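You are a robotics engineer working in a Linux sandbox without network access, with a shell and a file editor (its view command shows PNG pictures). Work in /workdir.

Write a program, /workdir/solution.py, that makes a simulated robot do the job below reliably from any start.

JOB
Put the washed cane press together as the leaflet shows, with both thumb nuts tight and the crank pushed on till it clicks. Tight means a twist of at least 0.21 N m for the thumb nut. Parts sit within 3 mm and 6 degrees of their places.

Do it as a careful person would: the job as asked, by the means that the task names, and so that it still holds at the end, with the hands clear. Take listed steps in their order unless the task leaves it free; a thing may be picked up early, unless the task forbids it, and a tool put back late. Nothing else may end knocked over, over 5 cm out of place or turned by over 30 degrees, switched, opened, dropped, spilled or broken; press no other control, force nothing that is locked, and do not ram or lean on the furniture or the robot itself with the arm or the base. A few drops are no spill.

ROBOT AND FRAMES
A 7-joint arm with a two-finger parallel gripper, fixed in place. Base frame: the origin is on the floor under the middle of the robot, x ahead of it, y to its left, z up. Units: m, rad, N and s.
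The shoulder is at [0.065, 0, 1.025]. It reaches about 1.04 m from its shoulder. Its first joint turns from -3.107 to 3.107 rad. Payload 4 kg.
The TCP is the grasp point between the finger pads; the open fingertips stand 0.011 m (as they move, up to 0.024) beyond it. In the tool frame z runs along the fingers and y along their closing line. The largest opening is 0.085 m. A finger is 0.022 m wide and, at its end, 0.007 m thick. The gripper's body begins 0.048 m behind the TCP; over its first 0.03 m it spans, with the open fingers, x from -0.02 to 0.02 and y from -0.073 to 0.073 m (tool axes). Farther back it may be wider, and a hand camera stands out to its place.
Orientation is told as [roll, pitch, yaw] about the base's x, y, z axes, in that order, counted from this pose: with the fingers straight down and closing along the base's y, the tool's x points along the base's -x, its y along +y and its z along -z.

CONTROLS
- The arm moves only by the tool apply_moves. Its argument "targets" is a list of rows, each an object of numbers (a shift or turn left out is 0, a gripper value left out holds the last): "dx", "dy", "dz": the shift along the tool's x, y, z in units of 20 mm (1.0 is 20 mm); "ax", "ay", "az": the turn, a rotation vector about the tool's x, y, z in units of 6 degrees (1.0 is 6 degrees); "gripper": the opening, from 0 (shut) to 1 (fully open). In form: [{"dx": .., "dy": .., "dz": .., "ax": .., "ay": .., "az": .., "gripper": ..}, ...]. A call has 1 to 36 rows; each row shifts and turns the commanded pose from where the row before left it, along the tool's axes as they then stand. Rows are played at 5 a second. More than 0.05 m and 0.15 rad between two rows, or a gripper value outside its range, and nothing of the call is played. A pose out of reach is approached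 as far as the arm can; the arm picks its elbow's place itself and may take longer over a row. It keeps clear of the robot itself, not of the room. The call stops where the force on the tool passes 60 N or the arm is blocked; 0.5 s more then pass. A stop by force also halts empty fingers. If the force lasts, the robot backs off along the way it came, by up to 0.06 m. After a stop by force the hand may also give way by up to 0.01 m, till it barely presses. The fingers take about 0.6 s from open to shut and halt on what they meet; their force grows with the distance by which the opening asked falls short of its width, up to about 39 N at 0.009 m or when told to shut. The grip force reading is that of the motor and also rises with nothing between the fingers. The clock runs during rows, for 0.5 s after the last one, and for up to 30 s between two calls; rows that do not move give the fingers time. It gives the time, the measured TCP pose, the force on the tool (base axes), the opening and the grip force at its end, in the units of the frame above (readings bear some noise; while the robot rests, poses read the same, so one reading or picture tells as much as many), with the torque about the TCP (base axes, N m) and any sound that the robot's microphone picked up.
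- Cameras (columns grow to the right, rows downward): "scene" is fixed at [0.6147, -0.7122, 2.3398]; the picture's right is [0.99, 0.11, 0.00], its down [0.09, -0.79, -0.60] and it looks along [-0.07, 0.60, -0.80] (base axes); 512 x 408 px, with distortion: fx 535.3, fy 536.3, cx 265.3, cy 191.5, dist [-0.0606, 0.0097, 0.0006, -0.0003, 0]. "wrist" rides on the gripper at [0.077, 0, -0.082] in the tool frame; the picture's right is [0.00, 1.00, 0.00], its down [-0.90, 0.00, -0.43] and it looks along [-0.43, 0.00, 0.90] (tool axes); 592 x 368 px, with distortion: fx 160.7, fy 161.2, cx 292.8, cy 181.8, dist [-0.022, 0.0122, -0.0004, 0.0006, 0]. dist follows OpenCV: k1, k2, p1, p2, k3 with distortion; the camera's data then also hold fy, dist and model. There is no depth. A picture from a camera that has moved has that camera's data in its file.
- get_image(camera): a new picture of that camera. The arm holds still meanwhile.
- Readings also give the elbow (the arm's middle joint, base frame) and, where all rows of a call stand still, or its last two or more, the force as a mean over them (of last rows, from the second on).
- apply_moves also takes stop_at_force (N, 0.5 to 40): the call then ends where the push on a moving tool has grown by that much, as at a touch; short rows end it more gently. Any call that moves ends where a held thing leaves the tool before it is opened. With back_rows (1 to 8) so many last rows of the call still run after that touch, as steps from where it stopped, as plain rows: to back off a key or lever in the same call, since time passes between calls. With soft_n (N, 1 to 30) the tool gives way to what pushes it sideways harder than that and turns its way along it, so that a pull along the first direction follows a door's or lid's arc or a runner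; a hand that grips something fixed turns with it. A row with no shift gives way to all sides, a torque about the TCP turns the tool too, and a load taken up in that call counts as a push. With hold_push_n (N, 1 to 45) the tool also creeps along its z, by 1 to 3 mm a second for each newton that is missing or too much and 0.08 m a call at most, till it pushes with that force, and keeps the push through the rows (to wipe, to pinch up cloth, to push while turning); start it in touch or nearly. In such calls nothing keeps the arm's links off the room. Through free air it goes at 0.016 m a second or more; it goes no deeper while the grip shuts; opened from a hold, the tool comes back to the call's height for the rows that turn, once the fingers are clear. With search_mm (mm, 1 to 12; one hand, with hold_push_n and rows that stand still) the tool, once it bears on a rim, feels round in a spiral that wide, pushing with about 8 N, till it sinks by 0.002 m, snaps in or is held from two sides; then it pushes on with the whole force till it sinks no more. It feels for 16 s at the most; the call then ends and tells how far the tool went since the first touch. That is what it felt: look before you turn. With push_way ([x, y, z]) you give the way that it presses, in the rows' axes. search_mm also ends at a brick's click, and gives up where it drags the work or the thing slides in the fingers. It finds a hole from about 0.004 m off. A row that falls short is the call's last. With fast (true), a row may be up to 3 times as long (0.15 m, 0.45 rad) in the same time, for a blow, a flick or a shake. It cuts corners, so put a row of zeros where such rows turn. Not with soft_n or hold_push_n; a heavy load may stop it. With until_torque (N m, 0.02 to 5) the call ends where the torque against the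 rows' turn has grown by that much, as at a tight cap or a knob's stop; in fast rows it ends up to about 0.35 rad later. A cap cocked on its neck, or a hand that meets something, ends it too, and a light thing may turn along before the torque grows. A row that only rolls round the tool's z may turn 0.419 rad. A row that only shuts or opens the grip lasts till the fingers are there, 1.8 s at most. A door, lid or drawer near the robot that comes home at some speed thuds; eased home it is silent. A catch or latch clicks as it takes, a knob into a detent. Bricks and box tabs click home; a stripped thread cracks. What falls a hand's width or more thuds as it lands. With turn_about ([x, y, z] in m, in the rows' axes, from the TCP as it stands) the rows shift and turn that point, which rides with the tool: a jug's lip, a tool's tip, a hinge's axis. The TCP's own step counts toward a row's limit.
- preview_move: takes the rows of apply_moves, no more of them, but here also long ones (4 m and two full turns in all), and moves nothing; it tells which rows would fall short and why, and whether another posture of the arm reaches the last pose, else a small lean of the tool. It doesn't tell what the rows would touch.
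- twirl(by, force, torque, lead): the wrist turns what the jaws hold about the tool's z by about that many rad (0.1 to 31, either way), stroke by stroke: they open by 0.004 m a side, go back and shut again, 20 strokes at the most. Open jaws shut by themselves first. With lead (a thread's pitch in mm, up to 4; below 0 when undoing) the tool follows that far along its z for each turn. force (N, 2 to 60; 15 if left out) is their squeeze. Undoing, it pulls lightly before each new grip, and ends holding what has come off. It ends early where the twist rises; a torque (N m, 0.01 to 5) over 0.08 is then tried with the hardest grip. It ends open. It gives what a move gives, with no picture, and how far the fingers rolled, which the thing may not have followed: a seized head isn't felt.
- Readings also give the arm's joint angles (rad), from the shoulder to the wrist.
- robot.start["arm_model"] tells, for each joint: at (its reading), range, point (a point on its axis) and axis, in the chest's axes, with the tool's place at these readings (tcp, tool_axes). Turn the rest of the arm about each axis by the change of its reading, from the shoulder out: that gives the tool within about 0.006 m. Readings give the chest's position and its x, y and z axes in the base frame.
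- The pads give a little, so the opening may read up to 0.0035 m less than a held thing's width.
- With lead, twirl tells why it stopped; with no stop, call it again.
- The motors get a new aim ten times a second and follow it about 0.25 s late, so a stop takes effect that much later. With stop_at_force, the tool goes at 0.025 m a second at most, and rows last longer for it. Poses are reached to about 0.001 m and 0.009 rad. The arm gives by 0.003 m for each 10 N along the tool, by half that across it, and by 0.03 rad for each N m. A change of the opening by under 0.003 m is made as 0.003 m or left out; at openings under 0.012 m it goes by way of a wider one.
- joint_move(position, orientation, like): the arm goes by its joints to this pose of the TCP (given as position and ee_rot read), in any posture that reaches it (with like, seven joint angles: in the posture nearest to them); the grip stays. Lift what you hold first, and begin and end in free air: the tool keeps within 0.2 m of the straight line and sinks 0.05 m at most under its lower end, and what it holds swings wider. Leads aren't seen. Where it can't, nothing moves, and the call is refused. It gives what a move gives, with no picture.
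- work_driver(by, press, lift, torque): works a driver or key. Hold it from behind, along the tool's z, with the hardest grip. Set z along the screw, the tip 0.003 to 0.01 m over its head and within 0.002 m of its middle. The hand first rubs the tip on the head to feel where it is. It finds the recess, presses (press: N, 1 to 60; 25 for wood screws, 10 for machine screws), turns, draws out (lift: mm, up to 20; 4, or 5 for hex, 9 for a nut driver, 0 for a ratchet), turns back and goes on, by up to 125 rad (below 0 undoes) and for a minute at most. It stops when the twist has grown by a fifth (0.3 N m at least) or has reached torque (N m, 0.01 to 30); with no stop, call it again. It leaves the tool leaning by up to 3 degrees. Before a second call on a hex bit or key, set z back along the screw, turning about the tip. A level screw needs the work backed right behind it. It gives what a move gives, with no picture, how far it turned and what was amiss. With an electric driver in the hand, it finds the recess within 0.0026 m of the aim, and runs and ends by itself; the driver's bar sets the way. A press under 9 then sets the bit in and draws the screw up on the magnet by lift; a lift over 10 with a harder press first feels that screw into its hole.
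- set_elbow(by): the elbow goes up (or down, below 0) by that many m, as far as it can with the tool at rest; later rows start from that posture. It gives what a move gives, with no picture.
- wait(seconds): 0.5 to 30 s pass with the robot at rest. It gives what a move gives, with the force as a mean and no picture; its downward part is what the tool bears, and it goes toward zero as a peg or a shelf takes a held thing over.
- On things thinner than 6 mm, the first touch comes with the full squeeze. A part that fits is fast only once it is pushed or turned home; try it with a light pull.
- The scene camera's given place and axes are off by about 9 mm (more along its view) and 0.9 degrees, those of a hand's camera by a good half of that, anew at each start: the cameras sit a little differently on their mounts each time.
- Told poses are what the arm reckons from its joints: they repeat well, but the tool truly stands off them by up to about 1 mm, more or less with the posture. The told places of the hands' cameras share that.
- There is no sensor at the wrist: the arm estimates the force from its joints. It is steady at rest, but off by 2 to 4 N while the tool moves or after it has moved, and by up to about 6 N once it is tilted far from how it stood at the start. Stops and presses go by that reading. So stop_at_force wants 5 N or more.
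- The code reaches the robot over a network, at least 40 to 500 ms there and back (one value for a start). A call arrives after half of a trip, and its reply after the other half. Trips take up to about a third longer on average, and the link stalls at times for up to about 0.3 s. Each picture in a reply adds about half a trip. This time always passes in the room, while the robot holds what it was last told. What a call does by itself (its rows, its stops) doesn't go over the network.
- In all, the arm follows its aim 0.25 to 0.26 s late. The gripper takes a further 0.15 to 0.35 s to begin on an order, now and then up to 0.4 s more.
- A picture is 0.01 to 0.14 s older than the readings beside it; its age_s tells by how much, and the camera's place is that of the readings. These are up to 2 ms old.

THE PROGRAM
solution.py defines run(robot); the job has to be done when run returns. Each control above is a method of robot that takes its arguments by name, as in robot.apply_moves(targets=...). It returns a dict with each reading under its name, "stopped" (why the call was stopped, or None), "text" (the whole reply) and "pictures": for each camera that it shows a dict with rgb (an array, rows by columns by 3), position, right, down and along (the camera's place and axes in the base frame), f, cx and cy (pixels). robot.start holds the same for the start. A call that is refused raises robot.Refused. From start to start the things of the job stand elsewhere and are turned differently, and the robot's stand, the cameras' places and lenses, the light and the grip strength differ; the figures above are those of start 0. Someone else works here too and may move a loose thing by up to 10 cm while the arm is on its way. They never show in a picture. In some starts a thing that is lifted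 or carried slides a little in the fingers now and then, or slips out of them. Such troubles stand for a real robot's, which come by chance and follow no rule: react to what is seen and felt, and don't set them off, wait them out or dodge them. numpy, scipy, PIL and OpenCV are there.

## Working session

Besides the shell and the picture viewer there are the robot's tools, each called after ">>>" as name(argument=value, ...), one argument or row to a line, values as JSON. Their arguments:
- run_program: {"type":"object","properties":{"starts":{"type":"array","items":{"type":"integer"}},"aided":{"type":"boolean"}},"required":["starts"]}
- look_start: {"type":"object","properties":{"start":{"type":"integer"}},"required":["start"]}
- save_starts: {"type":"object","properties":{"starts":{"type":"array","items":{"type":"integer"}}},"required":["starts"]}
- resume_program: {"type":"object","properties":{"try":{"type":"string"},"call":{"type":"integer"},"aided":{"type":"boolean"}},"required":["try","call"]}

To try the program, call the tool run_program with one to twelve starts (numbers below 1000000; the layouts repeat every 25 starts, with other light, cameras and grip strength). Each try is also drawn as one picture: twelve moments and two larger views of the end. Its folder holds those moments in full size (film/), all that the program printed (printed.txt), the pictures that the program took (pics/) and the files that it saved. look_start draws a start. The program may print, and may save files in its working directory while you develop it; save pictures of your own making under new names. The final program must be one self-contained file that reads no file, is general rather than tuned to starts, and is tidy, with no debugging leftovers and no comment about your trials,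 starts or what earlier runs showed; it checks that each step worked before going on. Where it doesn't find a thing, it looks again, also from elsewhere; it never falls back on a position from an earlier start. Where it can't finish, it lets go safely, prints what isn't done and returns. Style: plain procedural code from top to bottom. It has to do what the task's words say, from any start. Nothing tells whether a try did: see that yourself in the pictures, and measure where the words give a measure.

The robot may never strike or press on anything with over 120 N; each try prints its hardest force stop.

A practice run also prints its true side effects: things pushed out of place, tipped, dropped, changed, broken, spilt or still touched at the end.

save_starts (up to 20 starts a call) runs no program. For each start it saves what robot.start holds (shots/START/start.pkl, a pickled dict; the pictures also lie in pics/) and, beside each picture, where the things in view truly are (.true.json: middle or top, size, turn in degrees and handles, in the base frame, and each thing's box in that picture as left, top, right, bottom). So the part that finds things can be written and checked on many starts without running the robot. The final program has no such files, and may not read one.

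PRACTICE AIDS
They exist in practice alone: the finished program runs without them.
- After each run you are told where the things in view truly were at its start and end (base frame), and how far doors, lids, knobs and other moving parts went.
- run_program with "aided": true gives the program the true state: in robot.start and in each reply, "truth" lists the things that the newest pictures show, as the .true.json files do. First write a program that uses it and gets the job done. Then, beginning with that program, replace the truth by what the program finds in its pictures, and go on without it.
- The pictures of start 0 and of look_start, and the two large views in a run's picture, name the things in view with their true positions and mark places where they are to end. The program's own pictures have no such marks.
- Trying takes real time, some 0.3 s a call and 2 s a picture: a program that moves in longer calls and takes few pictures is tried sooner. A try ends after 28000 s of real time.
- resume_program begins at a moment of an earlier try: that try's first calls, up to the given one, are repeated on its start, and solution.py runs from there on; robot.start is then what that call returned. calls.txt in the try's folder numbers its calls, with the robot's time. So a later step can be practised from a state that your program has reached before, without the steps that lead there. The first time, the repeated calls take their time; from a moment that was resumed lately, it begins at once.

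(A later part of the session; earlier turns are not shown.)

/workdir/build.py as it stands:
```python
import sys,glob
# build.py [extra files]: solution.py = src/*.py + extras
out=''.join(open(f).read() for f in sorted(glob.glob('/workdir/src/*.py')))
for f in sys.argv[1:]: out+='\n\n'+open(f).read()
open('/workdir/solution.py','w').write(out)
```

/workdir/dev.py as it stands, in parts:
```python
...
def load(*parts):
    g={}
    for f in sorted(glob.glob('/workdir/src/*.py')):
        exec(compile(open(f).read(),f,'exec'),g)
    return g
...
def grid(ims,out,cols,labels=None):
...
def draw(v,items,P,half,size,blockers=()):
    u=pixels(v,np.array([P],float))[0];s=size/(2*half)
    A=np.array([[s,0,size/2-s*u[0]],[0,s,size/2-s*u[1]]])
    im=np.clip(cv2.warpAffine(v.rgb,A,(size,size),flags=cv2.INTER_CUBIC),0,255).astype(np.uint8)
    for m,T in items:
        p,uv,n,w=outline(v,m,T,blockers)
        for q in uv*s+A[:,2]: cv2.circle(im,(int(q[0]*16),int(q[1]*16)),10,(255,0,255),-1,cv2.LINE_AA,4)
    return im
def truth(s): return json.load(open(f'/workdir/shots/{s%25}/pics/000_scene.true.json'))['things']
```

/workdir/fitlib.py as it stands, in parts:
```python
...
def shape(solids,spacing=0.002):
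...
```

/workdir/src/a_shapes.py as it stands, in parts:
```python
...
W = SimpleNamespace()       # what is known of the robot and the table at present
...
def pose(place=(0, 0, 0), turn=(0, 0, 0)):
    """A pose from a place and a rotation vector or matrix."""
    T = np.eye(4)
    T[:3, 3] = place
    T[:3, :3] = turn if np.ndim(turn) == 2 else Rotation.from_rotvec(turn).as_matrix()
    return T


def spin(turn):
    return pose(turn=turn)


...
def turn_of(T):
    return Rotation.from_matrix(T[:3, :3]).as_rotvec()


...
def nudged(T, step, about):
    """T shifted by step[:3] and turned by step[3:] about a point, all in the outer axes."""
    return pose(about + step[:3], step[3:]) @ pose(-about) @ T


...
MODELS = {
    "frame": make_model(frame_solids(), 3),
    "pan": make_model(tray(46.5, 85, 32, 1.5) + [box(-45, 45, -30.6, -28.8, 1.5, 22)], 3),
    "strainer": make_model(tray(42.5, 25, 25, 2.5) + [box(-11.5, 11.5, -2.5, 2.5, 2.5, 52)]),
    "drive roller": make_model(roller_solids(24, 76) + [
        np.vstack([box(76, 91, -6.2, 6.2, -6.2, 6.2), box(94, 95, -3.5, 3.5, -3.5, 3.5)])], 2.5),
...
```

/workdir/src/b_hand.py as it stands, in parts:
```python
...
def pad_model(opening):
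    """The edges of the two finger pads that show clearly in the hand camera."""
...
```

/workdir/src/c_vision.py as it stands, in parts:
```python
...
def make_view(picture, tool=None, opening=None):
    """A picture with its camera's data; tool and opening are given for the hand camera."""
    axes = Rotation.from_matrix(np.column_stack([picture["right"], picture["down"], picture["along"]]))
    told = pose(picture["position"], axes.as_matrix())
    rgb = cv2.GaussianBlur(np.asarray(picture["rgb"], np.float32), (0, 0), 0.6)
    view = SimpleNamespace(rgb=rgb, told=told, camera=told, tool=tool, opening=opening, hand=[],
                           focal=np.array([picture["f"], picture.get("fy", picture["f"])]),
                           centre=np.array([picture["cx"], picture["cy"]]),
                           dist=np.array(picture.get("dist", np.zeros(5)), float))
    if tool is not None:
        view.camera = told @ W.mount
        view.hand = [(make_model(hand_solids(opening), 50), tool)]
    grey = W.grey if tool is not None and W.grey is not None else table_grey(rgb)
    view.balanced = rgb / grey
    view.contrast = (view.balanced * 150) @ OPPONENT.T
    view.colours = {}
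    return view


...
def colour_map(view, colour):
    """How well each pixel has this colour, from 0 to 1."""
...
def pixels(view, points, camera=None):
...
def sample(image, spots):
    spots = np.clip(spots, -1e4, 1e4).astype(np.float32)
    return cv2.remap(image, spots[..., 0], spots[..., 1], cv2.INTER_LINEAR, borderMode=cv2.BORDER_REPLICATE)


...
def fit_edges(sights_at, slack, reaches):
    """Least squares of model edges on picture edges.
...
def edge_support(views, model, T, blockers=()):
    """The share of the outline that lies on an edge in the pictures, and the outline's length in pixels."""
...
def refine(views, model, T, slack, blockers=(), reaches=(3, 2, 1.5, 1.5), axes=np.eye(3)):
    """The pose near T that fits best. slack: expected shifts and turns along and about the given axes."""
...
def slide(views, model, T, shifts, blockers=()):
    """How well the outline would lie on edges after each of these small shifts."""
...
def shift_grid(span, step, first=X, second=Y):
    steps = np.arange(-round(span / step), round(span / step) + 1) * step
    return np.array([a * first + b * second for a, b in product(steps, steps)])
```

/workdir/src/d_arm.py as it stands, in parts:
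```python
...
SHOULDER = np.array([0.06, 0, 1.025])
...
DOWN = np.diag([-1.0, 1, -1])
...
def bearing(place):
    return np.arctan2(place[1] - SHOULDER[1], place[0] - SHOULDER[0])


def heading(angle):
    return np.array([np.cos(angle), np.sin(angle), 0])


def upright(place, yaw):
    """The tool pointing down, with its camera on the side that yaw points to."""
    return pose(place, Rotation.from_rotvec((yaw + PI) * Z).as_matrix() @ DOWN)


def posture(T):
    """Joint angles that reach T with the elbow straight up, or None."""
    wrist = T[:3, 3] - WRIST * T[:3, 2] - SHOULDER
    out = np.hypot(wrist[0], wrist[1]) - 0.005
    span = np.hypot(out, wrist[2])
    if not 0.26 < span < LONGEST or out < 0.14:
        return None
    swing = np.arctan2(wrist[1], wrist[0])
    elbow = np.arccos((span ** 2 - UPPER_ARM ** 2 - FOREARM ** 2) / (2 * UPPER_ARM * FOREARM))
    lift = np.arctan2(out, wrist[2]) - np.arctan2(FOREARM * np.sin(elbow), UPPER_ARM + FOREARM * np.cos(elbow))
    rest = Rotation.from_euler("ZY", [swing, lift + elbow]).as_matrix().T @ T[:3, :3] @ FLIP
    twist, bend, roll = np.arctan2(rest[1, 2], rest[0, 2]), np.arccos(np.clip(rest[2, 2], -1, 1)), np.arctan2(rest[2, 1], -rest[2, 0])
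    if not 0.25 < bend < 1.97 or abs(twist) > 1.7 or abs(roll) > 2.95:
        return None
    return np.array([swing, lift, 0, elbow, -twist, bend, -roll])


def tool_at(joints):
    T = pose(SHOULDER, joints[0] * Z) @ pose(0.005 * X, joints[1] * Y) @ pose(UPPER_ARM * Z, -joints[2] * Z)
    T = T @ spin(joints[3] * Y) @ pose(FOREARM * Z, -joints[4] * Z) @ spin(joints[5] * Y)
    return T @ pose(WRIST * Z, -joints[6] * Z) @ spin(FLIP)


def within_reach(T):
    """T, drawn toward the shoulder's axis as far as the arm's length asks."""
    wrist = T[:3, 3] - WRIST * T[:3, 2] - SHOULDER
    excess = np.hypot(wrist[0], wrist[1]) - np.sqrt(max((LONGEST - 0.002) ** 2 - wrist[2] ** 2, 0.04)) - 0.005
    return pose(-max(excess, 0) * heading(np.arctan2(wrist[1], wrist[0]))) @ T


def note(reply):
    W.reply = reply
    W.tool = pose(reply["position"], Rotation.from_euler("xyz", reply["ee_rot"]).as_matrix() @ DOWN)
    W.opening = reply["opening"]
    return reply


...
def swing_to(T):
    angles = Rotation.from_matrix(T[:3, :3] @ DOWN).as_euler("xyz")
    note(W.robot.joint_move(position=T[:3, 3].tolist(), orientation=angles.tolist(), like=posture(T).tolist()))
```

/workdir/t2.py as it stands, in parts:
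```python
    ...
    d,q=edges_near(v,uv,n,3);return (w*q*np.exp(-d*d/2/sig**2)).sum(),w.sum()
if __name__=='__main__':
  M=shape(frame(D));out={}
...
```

>>> run_program(
  starts=[0],
  aided=true,
)

```text
start 0: the program ran to its end; ended at 74 s after 46 calls; force stops 0; side effects: none; picture: runs/008_start0/film.png
truly, at the start (base frame, m): juice pan middle [0.111, 0.568, 0.756], turned 135.0 degrees; pulp strainer middle [0.457, 0.532, 0.766], turned 12.0 degrees; drive roller middle [0.697, 0.284, 0.773], turned 107.0 degrees; bearing block middle [0.556, 0.507, 0.758], turned -104.0 degrees; bearing block middle [0.391, 0.239, 0.758], turned 133.0 degrees; pressure roller middle [0.748, 0.364, 0.773], turned 58.0 degrees; top yoke middle [0.485, 0.722, 0.767], turned 95.0 degrees; thumb nut middle [0.377, 0.475, 0.749], turned 8.0 degrees; thumb nut middle [0.287, 0.471, 0.749], turned 112.0 degrees; press crank middle [0.638, 0.154, 0.753], turned 22.0 degrees
truly, at the end (base frame, m): juice pan middle [0.111, 0.568, 0.756], turned 135.0 degrees; pulp strainer middle [0.457, 0.532, 0.766], turned 12.0 degrees; drive roller middle [0.697, 0.284, 0.773], turned 107.0 degrees; bearing block middle [0.556, 0.507, 0.758], turned -104.0 degrees; bearing block middle [0.391, 0.239, 0.758], turned 133.0 degrees; pressure roller middle [0.748, 0.364, 0.773], turned 58.0 degrees; top yoke middle [0.485, 0.722, 0.767], turned 95.0 degrees; thumb nut middle [0.377, 0.475, 0.749], turned 8.0 degrees; thumb nut middle [0.287, 0.471, 0.749], turned 112.0 degrees; press crank middle [0.638, 0.154, 0.753], turned 22.0 degrees; roller cradle middle [0.718, 0.328, 0.749], turned -41.0 degrees
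1  0.597  0.     1.049 -0.     1.496 -0.   ] [0.555, 0.609, -0.002, 1.026, -0.003, 1.504, 0.007] [0.0005 0.0043] [0.0057 0.0029]
5.7 [ 0.561  0.597  0.     1.049 -0.     1.496 -1.35 ] [0.564, 0.607, 0.014, 1.028, -0.009, 1.503, -1.34] [0.0002 0.0041] [0.005  0.0006]
5.8 [ 0.561  0.597  0.     1.049 -0.     1.496 -2.7  ] [0.586, 0.607, 0.054, 1.028, -0.026, 1.504, -2.676] [0.0004 0.007 ] [0.005  0.0018]
13.5 [ 0.561  0.597  0.     1.049 -0.     1.496  1.35 ] [0.55, 0.607, -0.019, 1.028, 0.012, 1.501, 1.346] [0.0001 0.0032] [0.0057 0.0029]
5.7 [ 0.561  0.597  0.     1.049 -0.     1.496  2.7  ] [0.529, 0.613, -0.058, 1.023, 0.03, 1.506, 2.684] [0.0003 0.0032] [0.006  0.0014]
0.06 0.06 0.1 48.4
0.035 0.0353 0.0 51.7
0.015 0.0152 0.0 54.6
0.0 0.0 29.1 57.5
(0.001, 0, 0) [1.3 0.2 0.2] [1.3 0.2 0.2] [-0.  0. -0.] [0.6, 0.4, 0.4] 60.5
(0.001, 0, 0) [1. 0. 0.] [2.3 0.2 0.2] [-0.  0. -0.] [0.3, -0.1, 0.3] 61.2
(0.0005, 0, 0) [ 0.   0.  -0.1] [2.3 0.2 0.1] [-0.  0. -0.] [0.4, 0.1, 0.3] 62.0
(0.0005, 0, 0) [0.8 0.1 0.1] [3.1 0.3 0.2] [-0.  0. -0.] [0.0, 0.1, 0.6] 62.8
(0, 0.0005, 0) [-0.1  0.   0. ] [3.  0.3 0.2] [-0.  0. -0.] [0.1, 0.1, 0.7] 63.5
(0, 0.0005, 0) [0.1 1.  0.2] [3.1 1.3 0.4] [-0.  0. -0.] [0.6, 0.1, 0.8] 64.3
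(0, 0, -0.0005) [ 0.1 -0.1 -0.1] [3.2 1.2 0.3] [-0.  0. -0.] [0.5, 0.0, 1.0] 65.1
(0, 0, -0.0005) [ 0.   0.2 -1.1] [ 3.2  1.4 -0.8] [-0.  0. -0.] [0.2, 0.4, 0.7] 65.9
(0, 0, 0) [0. 0. 0.] [ 3.2  1.4 -0.8] [-0.  0. -0.] [0.2, 0.3, 0.7] 66.7
(0, 0, 0) [0. 0. 0.] [ 3.2  1.4 -0.8] [-0.  0. -0.] [0.2, 0.4, 0.7] 67.4
(0, 0, 0) [-0.1  0.   0. ] [ 3.1  1.4 -0.8] [-0.  0. -0.] [0.3, 0.4, 0.7] 68.2
(0, -0.03, 0) [  0.  -31.1   0.2] [  3.1 -29.7  -0.6] [ 0.002  0.002 -0.   ] [0.1, -0.5, 1.0] 69.1
(0, 0, 0.03) [ 0.1  0.5 29.5] [  3.2 -29.2  28.9] [-0.     0.002 -0.   ] [0.1, -0.1, 0.9] 70.1
(-0.03, 0, 0) [-30.8  -0.1  -0.2] [-27.6 -29.3  28.7] [-0.     0.002 -0.   ] [2.0, -0.1, -0.1] 71.1
(0, 0, 0) [0.4 0.  0.3] [-27.2 -29.3  29. ] [-0.  0. -0.] [2.2, -0.2, -0.5] 71.8
(0, 0, 0) [ 0.   0.  -0.1] [-27.2 -29.3  28.9] [-0.  0. -0.] [2.1, -0.3, -0.5] 72.6
[-27.2 -29.3  28.9] t: 74.1
position: [0.5028, 0.2658, 1.0689]
ee_rot: [0.0, -0.002, -2.578]
force: [2.2, -0.2, -0.5]
mean force: [2.18, -0.29, -0.42]
wrist_torque: [0.05, 0.29, 0.01]
opening: 0.0851
grasp_force: 0.0
joint angles: [0.548, 0.503, 0.017, 1.115, -0.007, 1.524, 0.031]
elbow: [0.2361, 0.1009, 1.3929]
chest position: [0.0001, -0.0, 1.0248]
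chest axes: [[1.0, 0.0, 0.0], [0.0, 1.0, 0.0], [0.0, 0.0, 1.0]]
```

```bash
cd /workdir; cat > t8.py <<'E'
from dev import *
W.mount=np.eye(4);W.grey=None
for run in ('005_start2','007_start18','007_start23','008_start0'):
    L=pickle.load(open(f'runs/{run}/log.pkl','rb'))
    Ts=[l[2] if np.ndim(l[2])==2 else pose(l[2],Rotation.from_euler('xyz',l[3]).as_matrix()@DOWN) for l in L]
    Cs=[make_view(l[1]).told for l in L]
    A=np.vstack([np.hstack([T[:3,:3],np.eye(3)]) for T in Ts]);b=np.concatenate([(C-T)[:3,3] for C,T in zip(Cs,Ts)])
    x=np.linalg.lstsq(A,b,rcond=1e-3)[0];print(run,len(L),(x*1000).round(2),((A@x-b)*1000).reshape(-1,3).std(0).round(2))
    print(np.std([turn_of(inv(T)@C) for C,T in zip(Cs,Ts)],0).round(4),np.mean([turn_of(inv(T)@C) for C,T in zip(Cs,Ts)],0).round(4))
    if run.startswith('008'):
        for C,T,l in zip(Cs,Ts,L): print(((inv(T)@C)[:3,3]*1000).round(2),((tool_at(l[5])-T)[:3,3]*1000).round(1))
for s in range(0,25,2):
    d=pickle.load(open(f'shots/{s}/start.pkl','rb'));note(d);C=make_view(d['pictures']['wrist']).told;m=d['arm_model']
    print(s,((inv(W.tool)@C)[:3,3]*1000).round(2),turn_of(inv(W.tool)@C).round(4),((np.array(m['tcp'])+d['chest position']-d['position'])*1000).round(1),((tool_at(d['joint angles'])-W.tool)[:3,3]*1000).round(1))
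E
python t8.py
```

```text
005_start2 56 [ 7.689e+01  3.000e-02 -8.144e+01 -1.440e+00  1.530e+00  6.300e-01] [0.15 0.16 0.16]
[0.0009 0.0008 0.0006] [-0.3488 -0.3492  1.5435]
007_start18 25 [ 7.689e+01 -4.000e-02 -8.159e+01  2.110e+00  1.800e-01  4.700e-01] [0.16 0.16 0.17]
[0.001  0.0009 0.0007] [-0.3494 -0.3486  1.5421]
007_start23 21 [ 7.681e+01 -1.000e-02 -8.154e+01 -1.980e+00 -7.400e-01  5.200e-01] [0.14 0.2  0.14]
[0.0007 0.0006 0.0006] [-0.3486 -0.3492  1.5427]
008_start0 9 [ 7.688e+01  3.000e-02 -9.811e+01 -1.310e+00  8.700e-01 -1.602e+01] [0.13 0.07 0.16]
[0.001  0.0014 0.0008] [-0.3486 -0.3491  1.5431]
[ 75.99  -1.43 -81.8 ] [5.5 1.5 0.4]
[ 75.38   0.28 -82.  ] [4.7 1.2 0.9]
[ 76.99   1.79 -82.11] [4.7 1.2 1.2]
[ 78.3   -0.95 -82.  ] [5.3 1.9 1. ]
[ 77.87   0.97 -81.9 ] [ 5.6  2.  -0.6]
[ 76.29  -1.37 -82.25] [4.7 0.9 0.4]
[ 76.29  -1.37 -82.25] [4.7 0.9 0.4]
[ 76.29  -1.37 -82.25] [4.7 0.9 0.4]
[ 76.29  -1.37 -82.25] [4.7 0.9 0.4]
0 [ 78.3    0.64 -82.  ] [-0.3475 -0.3476  1.5429] [ 0.   0.  -0.1] [1.4 5.3 0. ]
2 [ 78.34   1.48 -82.16] [-0.3479 -0.3476  1.5429] [ 0.2 -0.1  0.2] [ 6.5  2.3 -0.4]
4 [ 77.8  -1.4 -82.2] [-0.3489 -0.3492  1.5417] [ 0.1  0.  -0.1] [7.  1.5 0.2]
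6 [ 75.8   -1.54 -81.9 ] [-0.3471 -0.3494  1.5416] [-0.5 -0.   0. ] [1.  3.4 0.3]
8 [ 78.6   -0.54 -82.  ] [-0.3484 -0.351   1.5429] [0. 0. 0.] [1.1 5.  0.7]
10 [ 78.34   1.14 -82.16] [-0.349  -0.3472  1.5419] [ 0.  -0.2 -0. ] [2.6 5.  0.5]
12 [ 76.2   -1.85 -82.1 ] [-0.348  -0.3483  1.541 ] [-0.1  0.1  0.2] [ 3.   4.5 -0.1]
14 [ 74.8   1.5 -80.3] [-0.3492 -0.348   1.5438] [-0.   0.2  0.1] [2.1 3.5 0.3]
16 [ 78.06  -0.92 -81.94] [-0.3478 -0.3479  1.5418] [ 0.   0.2 -0.1] [2.9 5.  0.6]
18 [ 74.9    0.11 -82.1 ] [-0.3493 -0.349   1.5422] [ 0.2  0.1 -0.1] [ 2.2 -4.7  0.1]
20 [ 76.     1.04 -81.7 ] [-0.3502 -0.3501  1.5433] [-0.2  0.1 -0.1] [ 2.7 -1.5  0.3]
22 [ 77.5   -1.34 -82.  ] [-0.3504 -0.349   1.5452] [-0.2  0.3 -0.1] [5.2 2.6 0.2]
24 [ 74.6    0.25 -82.3 ] [-0.3488 -0.3485  1.5432] [-0.1 -0.   0.2] [3.9 2.  0.3]
```

```bash
cd /workdir; python - <<'E'
import re
s=open('src/d_arm.py').read()
s=s.replace("out = np.hypot(wrist[0], wrist[1]) - 0.005","out = np.hypot(wrist[0], wrist[1])")
s=s.replace("T = pose(SHOULDER, joints[0] * Z) @ pose(0.005 * X, joints[1] * Y) @","T = pose(SHOULDER, joints[0] * Z) @ spin(joints[1] * Y) @")
s=s.replace(", 0.04)) - 0.005",", 0.04))")
open('src/d_arm.py','w').write(s)
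s=open('src/c_vision.py').read()
s=s.replace("view.camera = told @ W.mount","view.camera = tool @ W.mount").replace("rgb=rgb, told=told, camera=told,","rgb=rgb, camera=told,")
open('src/c_vision.py','w').write(s)
E
cat >> dev.py <<'E'
NOM=pose([.07688,0,-.0815],[-.3488,-.349,1.5428])
E
cat > t9.py <<'E'
from dev import *
W.mount=NOM;W.grey=None
L=pickle.load(open('runs/008_start0/log.pkl','rb'))
V=[make_view(l[1],l[2],l[3]) for l in L]
ims=[]
for v in [V[0]]+V[5:8]:
    v.hand=[]
    ims.append(draw(v,[(pad_model(v.opening),v.tool)],v.tool[:3,3],100,800))
grid(ims,'v/g1.png',2)
E
python t9.py
```

```text
(no output)
```

View /workdir/v/g1.png

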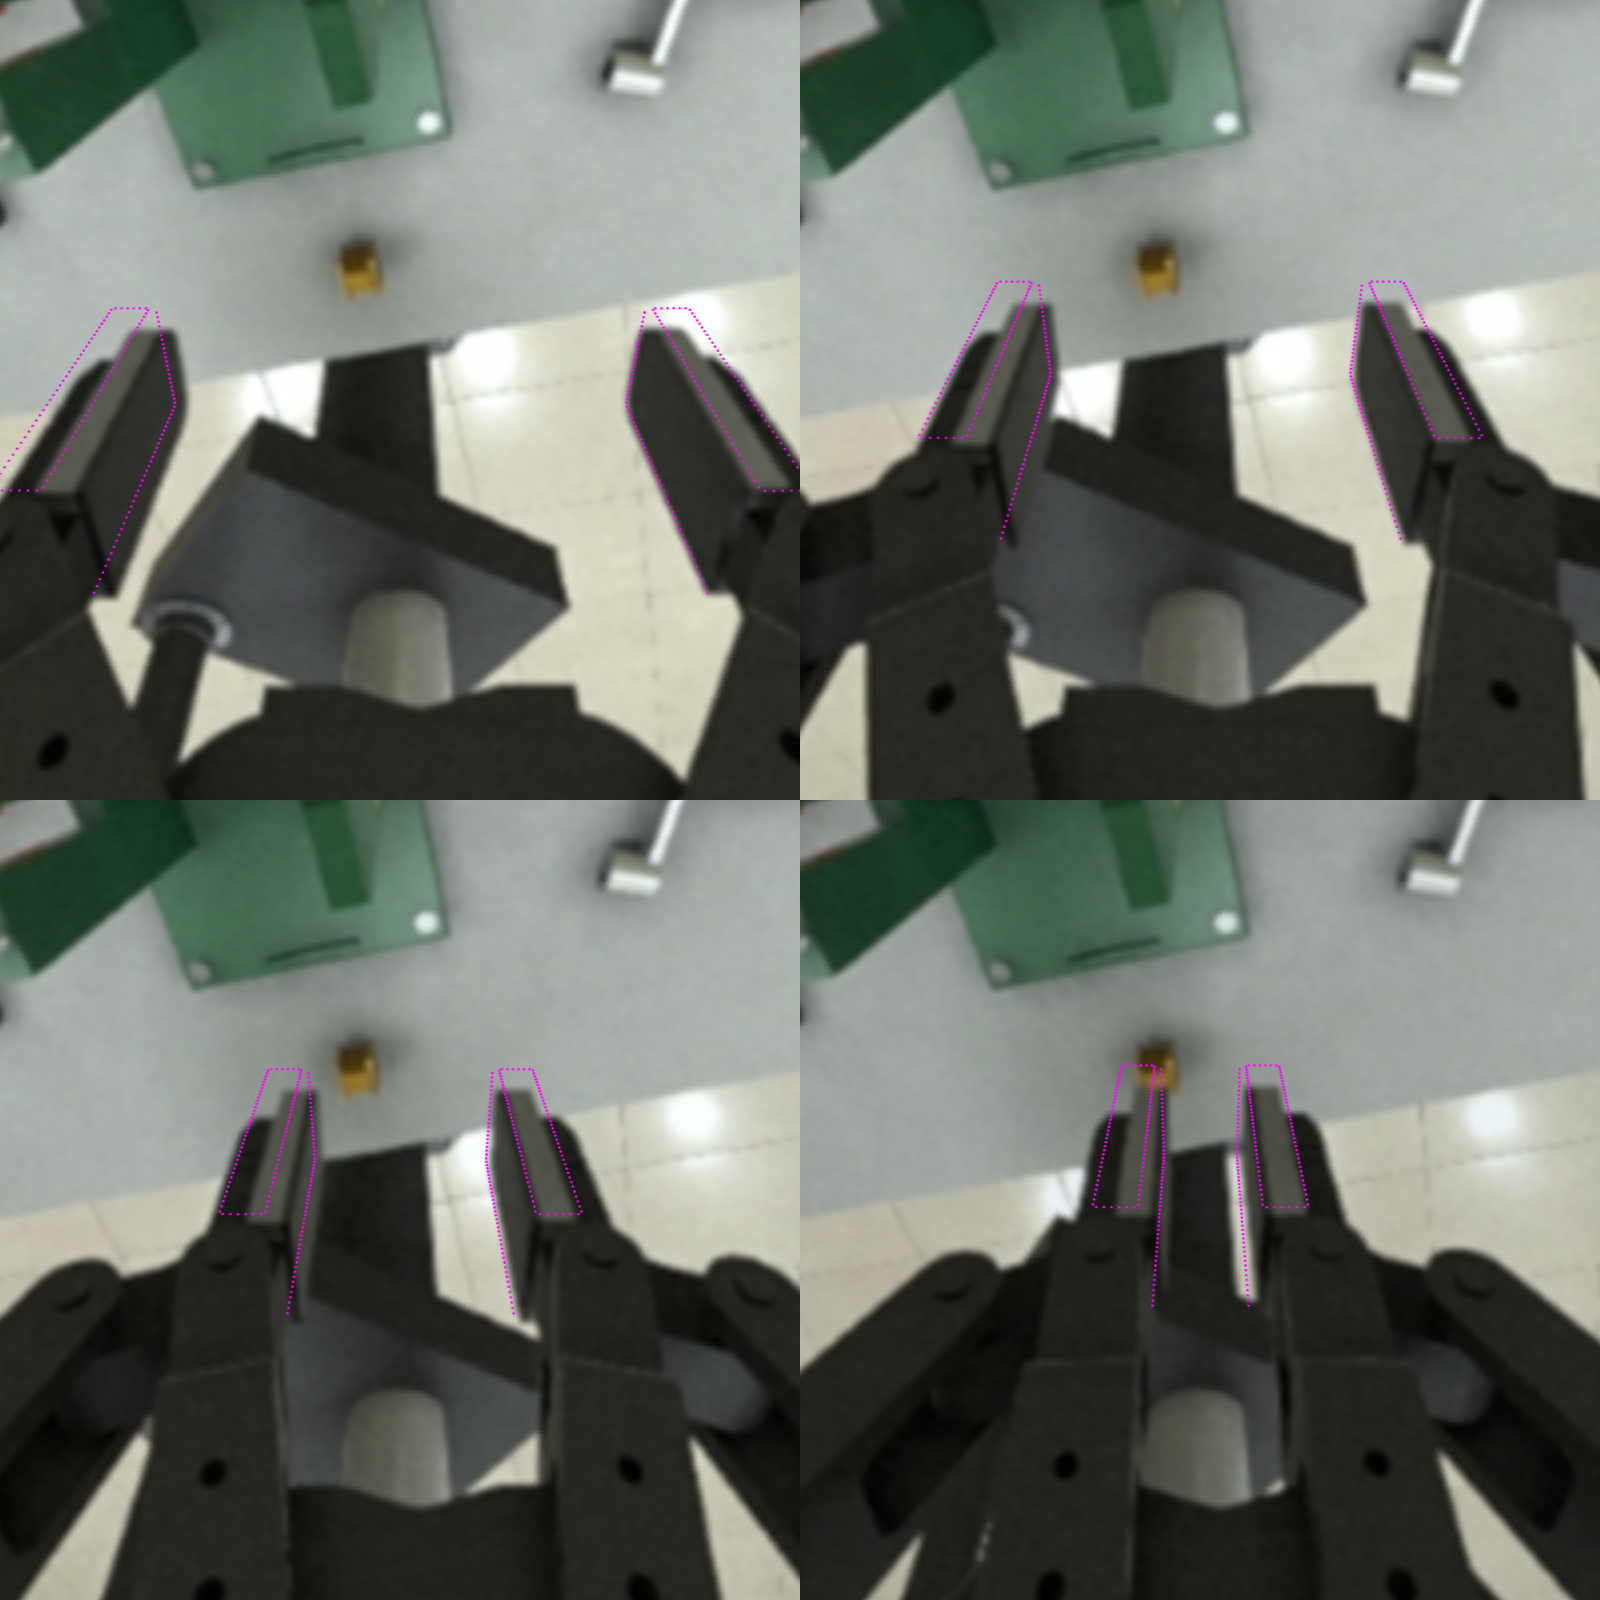

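```bash
cd /workdir; cat >> src/c_vision.py <<'E'


def best_fit(views, model, starts, shifts, slack, blockers=(), keep=3):
    """Slides the model from each start pose, refines the most promising and returns the best supported."""
    tried = []
    for T in starts:
        score = slide(views, model, T, shifts, blockers)
        tried.append((score.max(), pose(shifts[score.argmax()]) @ T))
    tried.sort(key=lambda pair: -pair[0])
    fits = [refine(views, model, T, slack, blockers) for _, T in tried[:keep]]
    return max(fits, key=lambda T: edge_support(views, model, T, blockers)[0])
E
cat > t10.py <<'E'
from dev import *
import dev
W.mount=NOM;W.grey=None
L=pickle.load(open('runs/008_start0/log.pkl','rb'))
def cal(L,extra=()):
    W.mount=NOM;W.grey=None
    pic=dict(L[0][1]);pic['rgb']=np.max([l[1]['rgb'] for l in L],0)
    h=make_view(pic,np.eye(4),L[0][3]);h.hand=[];pads=pad_model(L[0][3])
    sh=shift_grid(.009,.001)
    P=best_fit([h],pads,[pose(z*Z) for z in np.arange(-.009,.01,.002)],sh,[.003]*3+[0]*3)
    print('pads',(P[:3,3]*1000).round(2),edge_support([h],pads,P))
    W.mount=inv(P)@NOM;h.camera=W.mount
    V=[make_view(l[1],l[2],l[3]) for l in L]
    m=MODELS['frame'];p=V[0].tool[:2,3]
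    t=time.time()
    F=best_fit(V[:1],m,[pose([*p,.74],a*Z) for a in np.radians(np.arange(0,360,8))],shift_grid(.1,.004),[.01,.01,.01,0,0,.05])
    F=refine(V,m,F,[.01]*3+[0,0,.05],reaches=(4,3,2))
    print(F[:3,3].round(4),turn_of(F).round(4),edge_support(V,m,F),time.time()-t)
    E=[make_view(l[1],np.eye(4),l[3]) for l in extra]
    for e in E: e.hand=[];e.pads=pad_model(e.opening)
    h.pads=pads
    M0=W.mount
    def sights(x):
        M=M0@pose(x[:3],x[3:6]);T=nudged(F,x[6:],F[:3,3])
        return [(v,v.tool@M,m,T,()) for v in V]+[(e,M,e.pads,np.eye(4),()) for e in [h]+E]
    x=fit_edges(sights,[.004]*3+[.015]*3+[.01]*3+[.01,.01,.03],(3,3,2,2,1.5,1.5,1.5))
    S=sights(x);W.mount=S[-1][1];F=S[0][3]
    for s in S:s[0].camera=s[1]
    d=inv(NOM)@W.mount
    print('mount',(d[:3,3]*1000).round(2),turn_of(d).round(4),'F',F[:3,3].round(4),turn_of(F).round(4),[round(edge_support([s[0]],s[2],s[3])[0],2) for s in S],time.time()-t)
    return V,h,F,E
if __name__=='__main__':
    cal(L[:5]);cal(L[:3]);cal(L[2:5])
    V,h,F,E=cal(L[:5],L[5:8])
    for t in L[0][4]:
        if t['name']=='thumb nut':
            T=best_fit(V,MODELS['nut'],[pose(np.array(t['centre'])-.009*Z)],shift_grid(.005,.001),[.01]*3+[0]*3,[(MODELS['frame'],F)]);print((T[:3,3]+.009*Z-t['centre'])*1000)
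    grid([draw(h,[(h.pads,np.eye(4))],[0,0,0],100,800),draw(E[1],[(E[1].pads,np.eye(4))],[0,0,0],100,800)]+[draw(v,[(MODELS['frame'],F)],F[:3,3]+.1*Z,100,800) for v in V[1:3]],'v/g1.png',2)
E
python t10.py
```

```text
pads [-4.04  1.5   3.14] (np.float64(0.613109074921575), np.float64(393.31366484302885))
[0.5309 0.3877 0.7424] [ 0.      0.     -0.7901] (np.float64(0.41059897027318976), np.float64(5826.714422392516)) 2.3160691261291504
mount [-2.31 -1.64 -4.87] [0.0059 0.0088 0.0031] F [0.5307 0.3882 0.7399] [-0.001  -0.0008 -0.7869] [np.float64(0.7), np.float64(0.57), np.float64(0.69), np.float64(0.65), np.float64(0.63), np.float64(0.64)] 2.5912816524505615
pads [-4.04  1.5   3.2 ] (np.float64(0.6097983253827203), np.float64(392.9884901947215))
[0.5314 0.3885 0.7428] [ 0.      0.     -0.7895] (np.float64(0.45633034897492053), np.float64(3405.2480518073794)) 2.2618441581726074
mount [-2.1  -1.65 -4.94] [0.0062 0.0074 0.0041] F [0.5312 0.3881 0.7403] [-0.0008 -0.0008 -0.788 ] [np.float64(0.71), np.float64(0.58), np.float64(0.69), np.float64(0.64)] 2.428858995437622
pads [-4.05  1.49  3.19] (np.float64(0.6182637209105365), np.float64(393.05054896067054))
[0.5311 0.3874 0.7393] [ 0.      0.     -0.7839] (np.float64(0.4249480668501035), np.float64(3453.9310026436024)) 1.880486249923706
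mount [-2.42 -1.65 -4.91] [0.0059 0.0097 0.0028] F [0.5305 0.3885 0.7399] [-3.000e-04  8.000e-04 -7.854e-01] [np.float64(0.69), np.float64(0.66), np.float64(0.63), np.float64(0.65)] 2.021746873855591
pads [-4.04  1.5   3.14] (np.float64(0.613109074921575), np.float64(393.31366484302885))
[0.5309 0.3877 0.7424] [ 0.      0.     -0.7901] (np.float64(0.41059897027318976), np.float64(5826.714422392516)) 2.1176986694335938
mount [-2.29 -1.82 -4.34] [0.0061 0.0086 0.0037] F [0.5308 0.3882 0.7394] [-0.0008 -0.0008 -0.7876] [np.float64(0.7), np.float64(0.57), np.float64(0.69), np.float64(0.65), np.float64(0.63), np.float64(0.62), np.float64(0.57), np.float64(0.6), np.float64(0.56)] 2.45980167388916
[-0.48581308  0.85832688 -2.38360721]
[-1.01729321  1.47100931 -3.04599048]
```

View /workdir/v/g1.png

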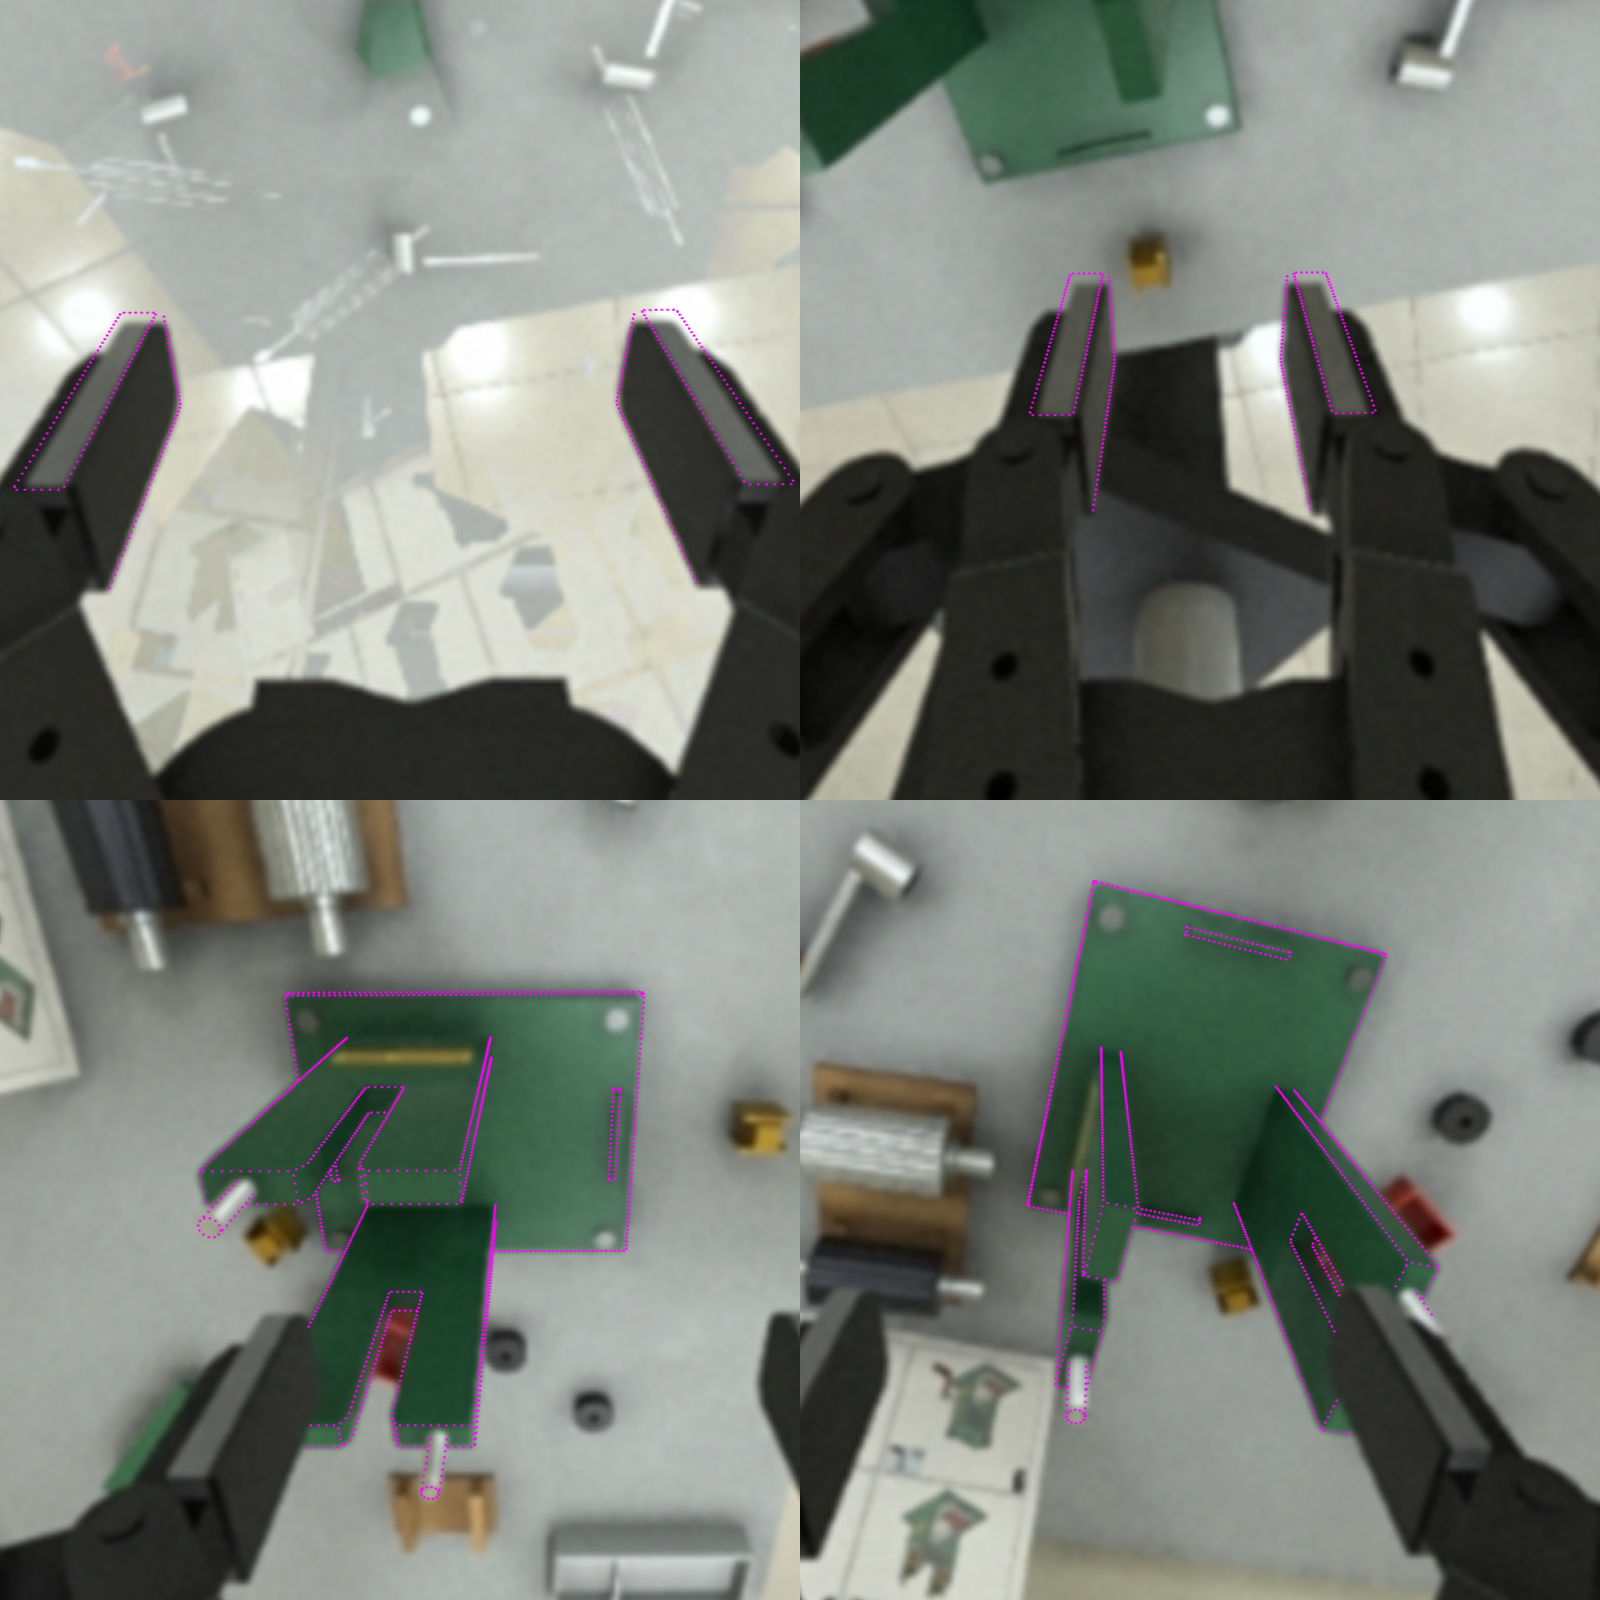

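```bash
cd /workdir; python - <<'E'
from dev import *
F=pickle.load(open('frames_scene.pkl','rb'))
o={}
for s,T in F.items():
    for t in truth(s):
        c=np.array(t['centre']);o.setdefault(t['name'],[]).append([bearing(c)-bearing(T[:3,3]),np.hypot(c[0]-.06,c[1]),bearing(c)])
for k,v in o.items(): print(k,np.min(v,0).round(2),np.max(v,0).round(2))
E
cat > ex5.py <<'E'
import pickle
def snap(tag):
    note(W.robot.wait(seconds=0.5))
    r=W.robot.get_image(camera='wrist');W.log.append((tag,r['pictures']['wrist'],W.tool,W.opening,r.get('truth'),W.reply['joint angles']))
def run(robot):
    W.robot=robot;note(robot.start);W.mount=np.eye(4);W.grey=None;W.log=[]
    v=make_view(robot.start['pictures']['scene'])
    g=np.mgrid[0.2:0.9:.005,-.6:.7:.005].transpose(1,2,0)
    sc=sum(cv2.blur(sample(colour_map(v,'green'),pixels(v,np.dstack([g,np.full(g.shape[:2],z)]))),(25,25)) for z in(.75,.8,.85,.9))
    p=g[np.unravel_index(sc.argmax(),sc.shape)];az=bearing(p)
    C=within_reach(upright([*p,1.04],az))
    for j in (2.7,1.35,0,-1.35,-2.7):
        swing_to(C@spin(j*Z));snap('cal')
    for a in (-.7,-.35,.3,.6,.95):
        swing_to(upright(SHOULDER+.6*heading(az+a)+[0,0,.015],az+a));snap('sweep')
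    pickle.dump(W.log,open('log.pkl','wb'))
E
python build.py ex5.py
```

```text
juice pan [ 0.2   0.34 -0.17] [0.98 0.65 1.48]
pulp strainer [-0.13  0.31 -0.08] [0.58 0.79 1.1 ]
drive roller [-0.59  0.42 -0.75] [-0.21  0.7   0.43]
bearing block [-0.76  0.3  -0.85] [0.79 0.71 1.39]
pressure roller [-0.58  0.52 -0.7 ] [-0.14  0.78  0.5 ]
top yoke [ 0.03  0.35 -0.33] [0.95 0.84 1.49]
thumb nut [-0.16  0.25 -0.23] [1.01 0.77 1.53]
press crank [-0.8   0.26 -1.08] [-0.37  0.8   0.26]
yoke rest [0.55 0.51 0.19] [0.69 0.62 1.18]
roller cradle [-0.57  0.47 -0.08] [-0.37  0.66  0.33]
```

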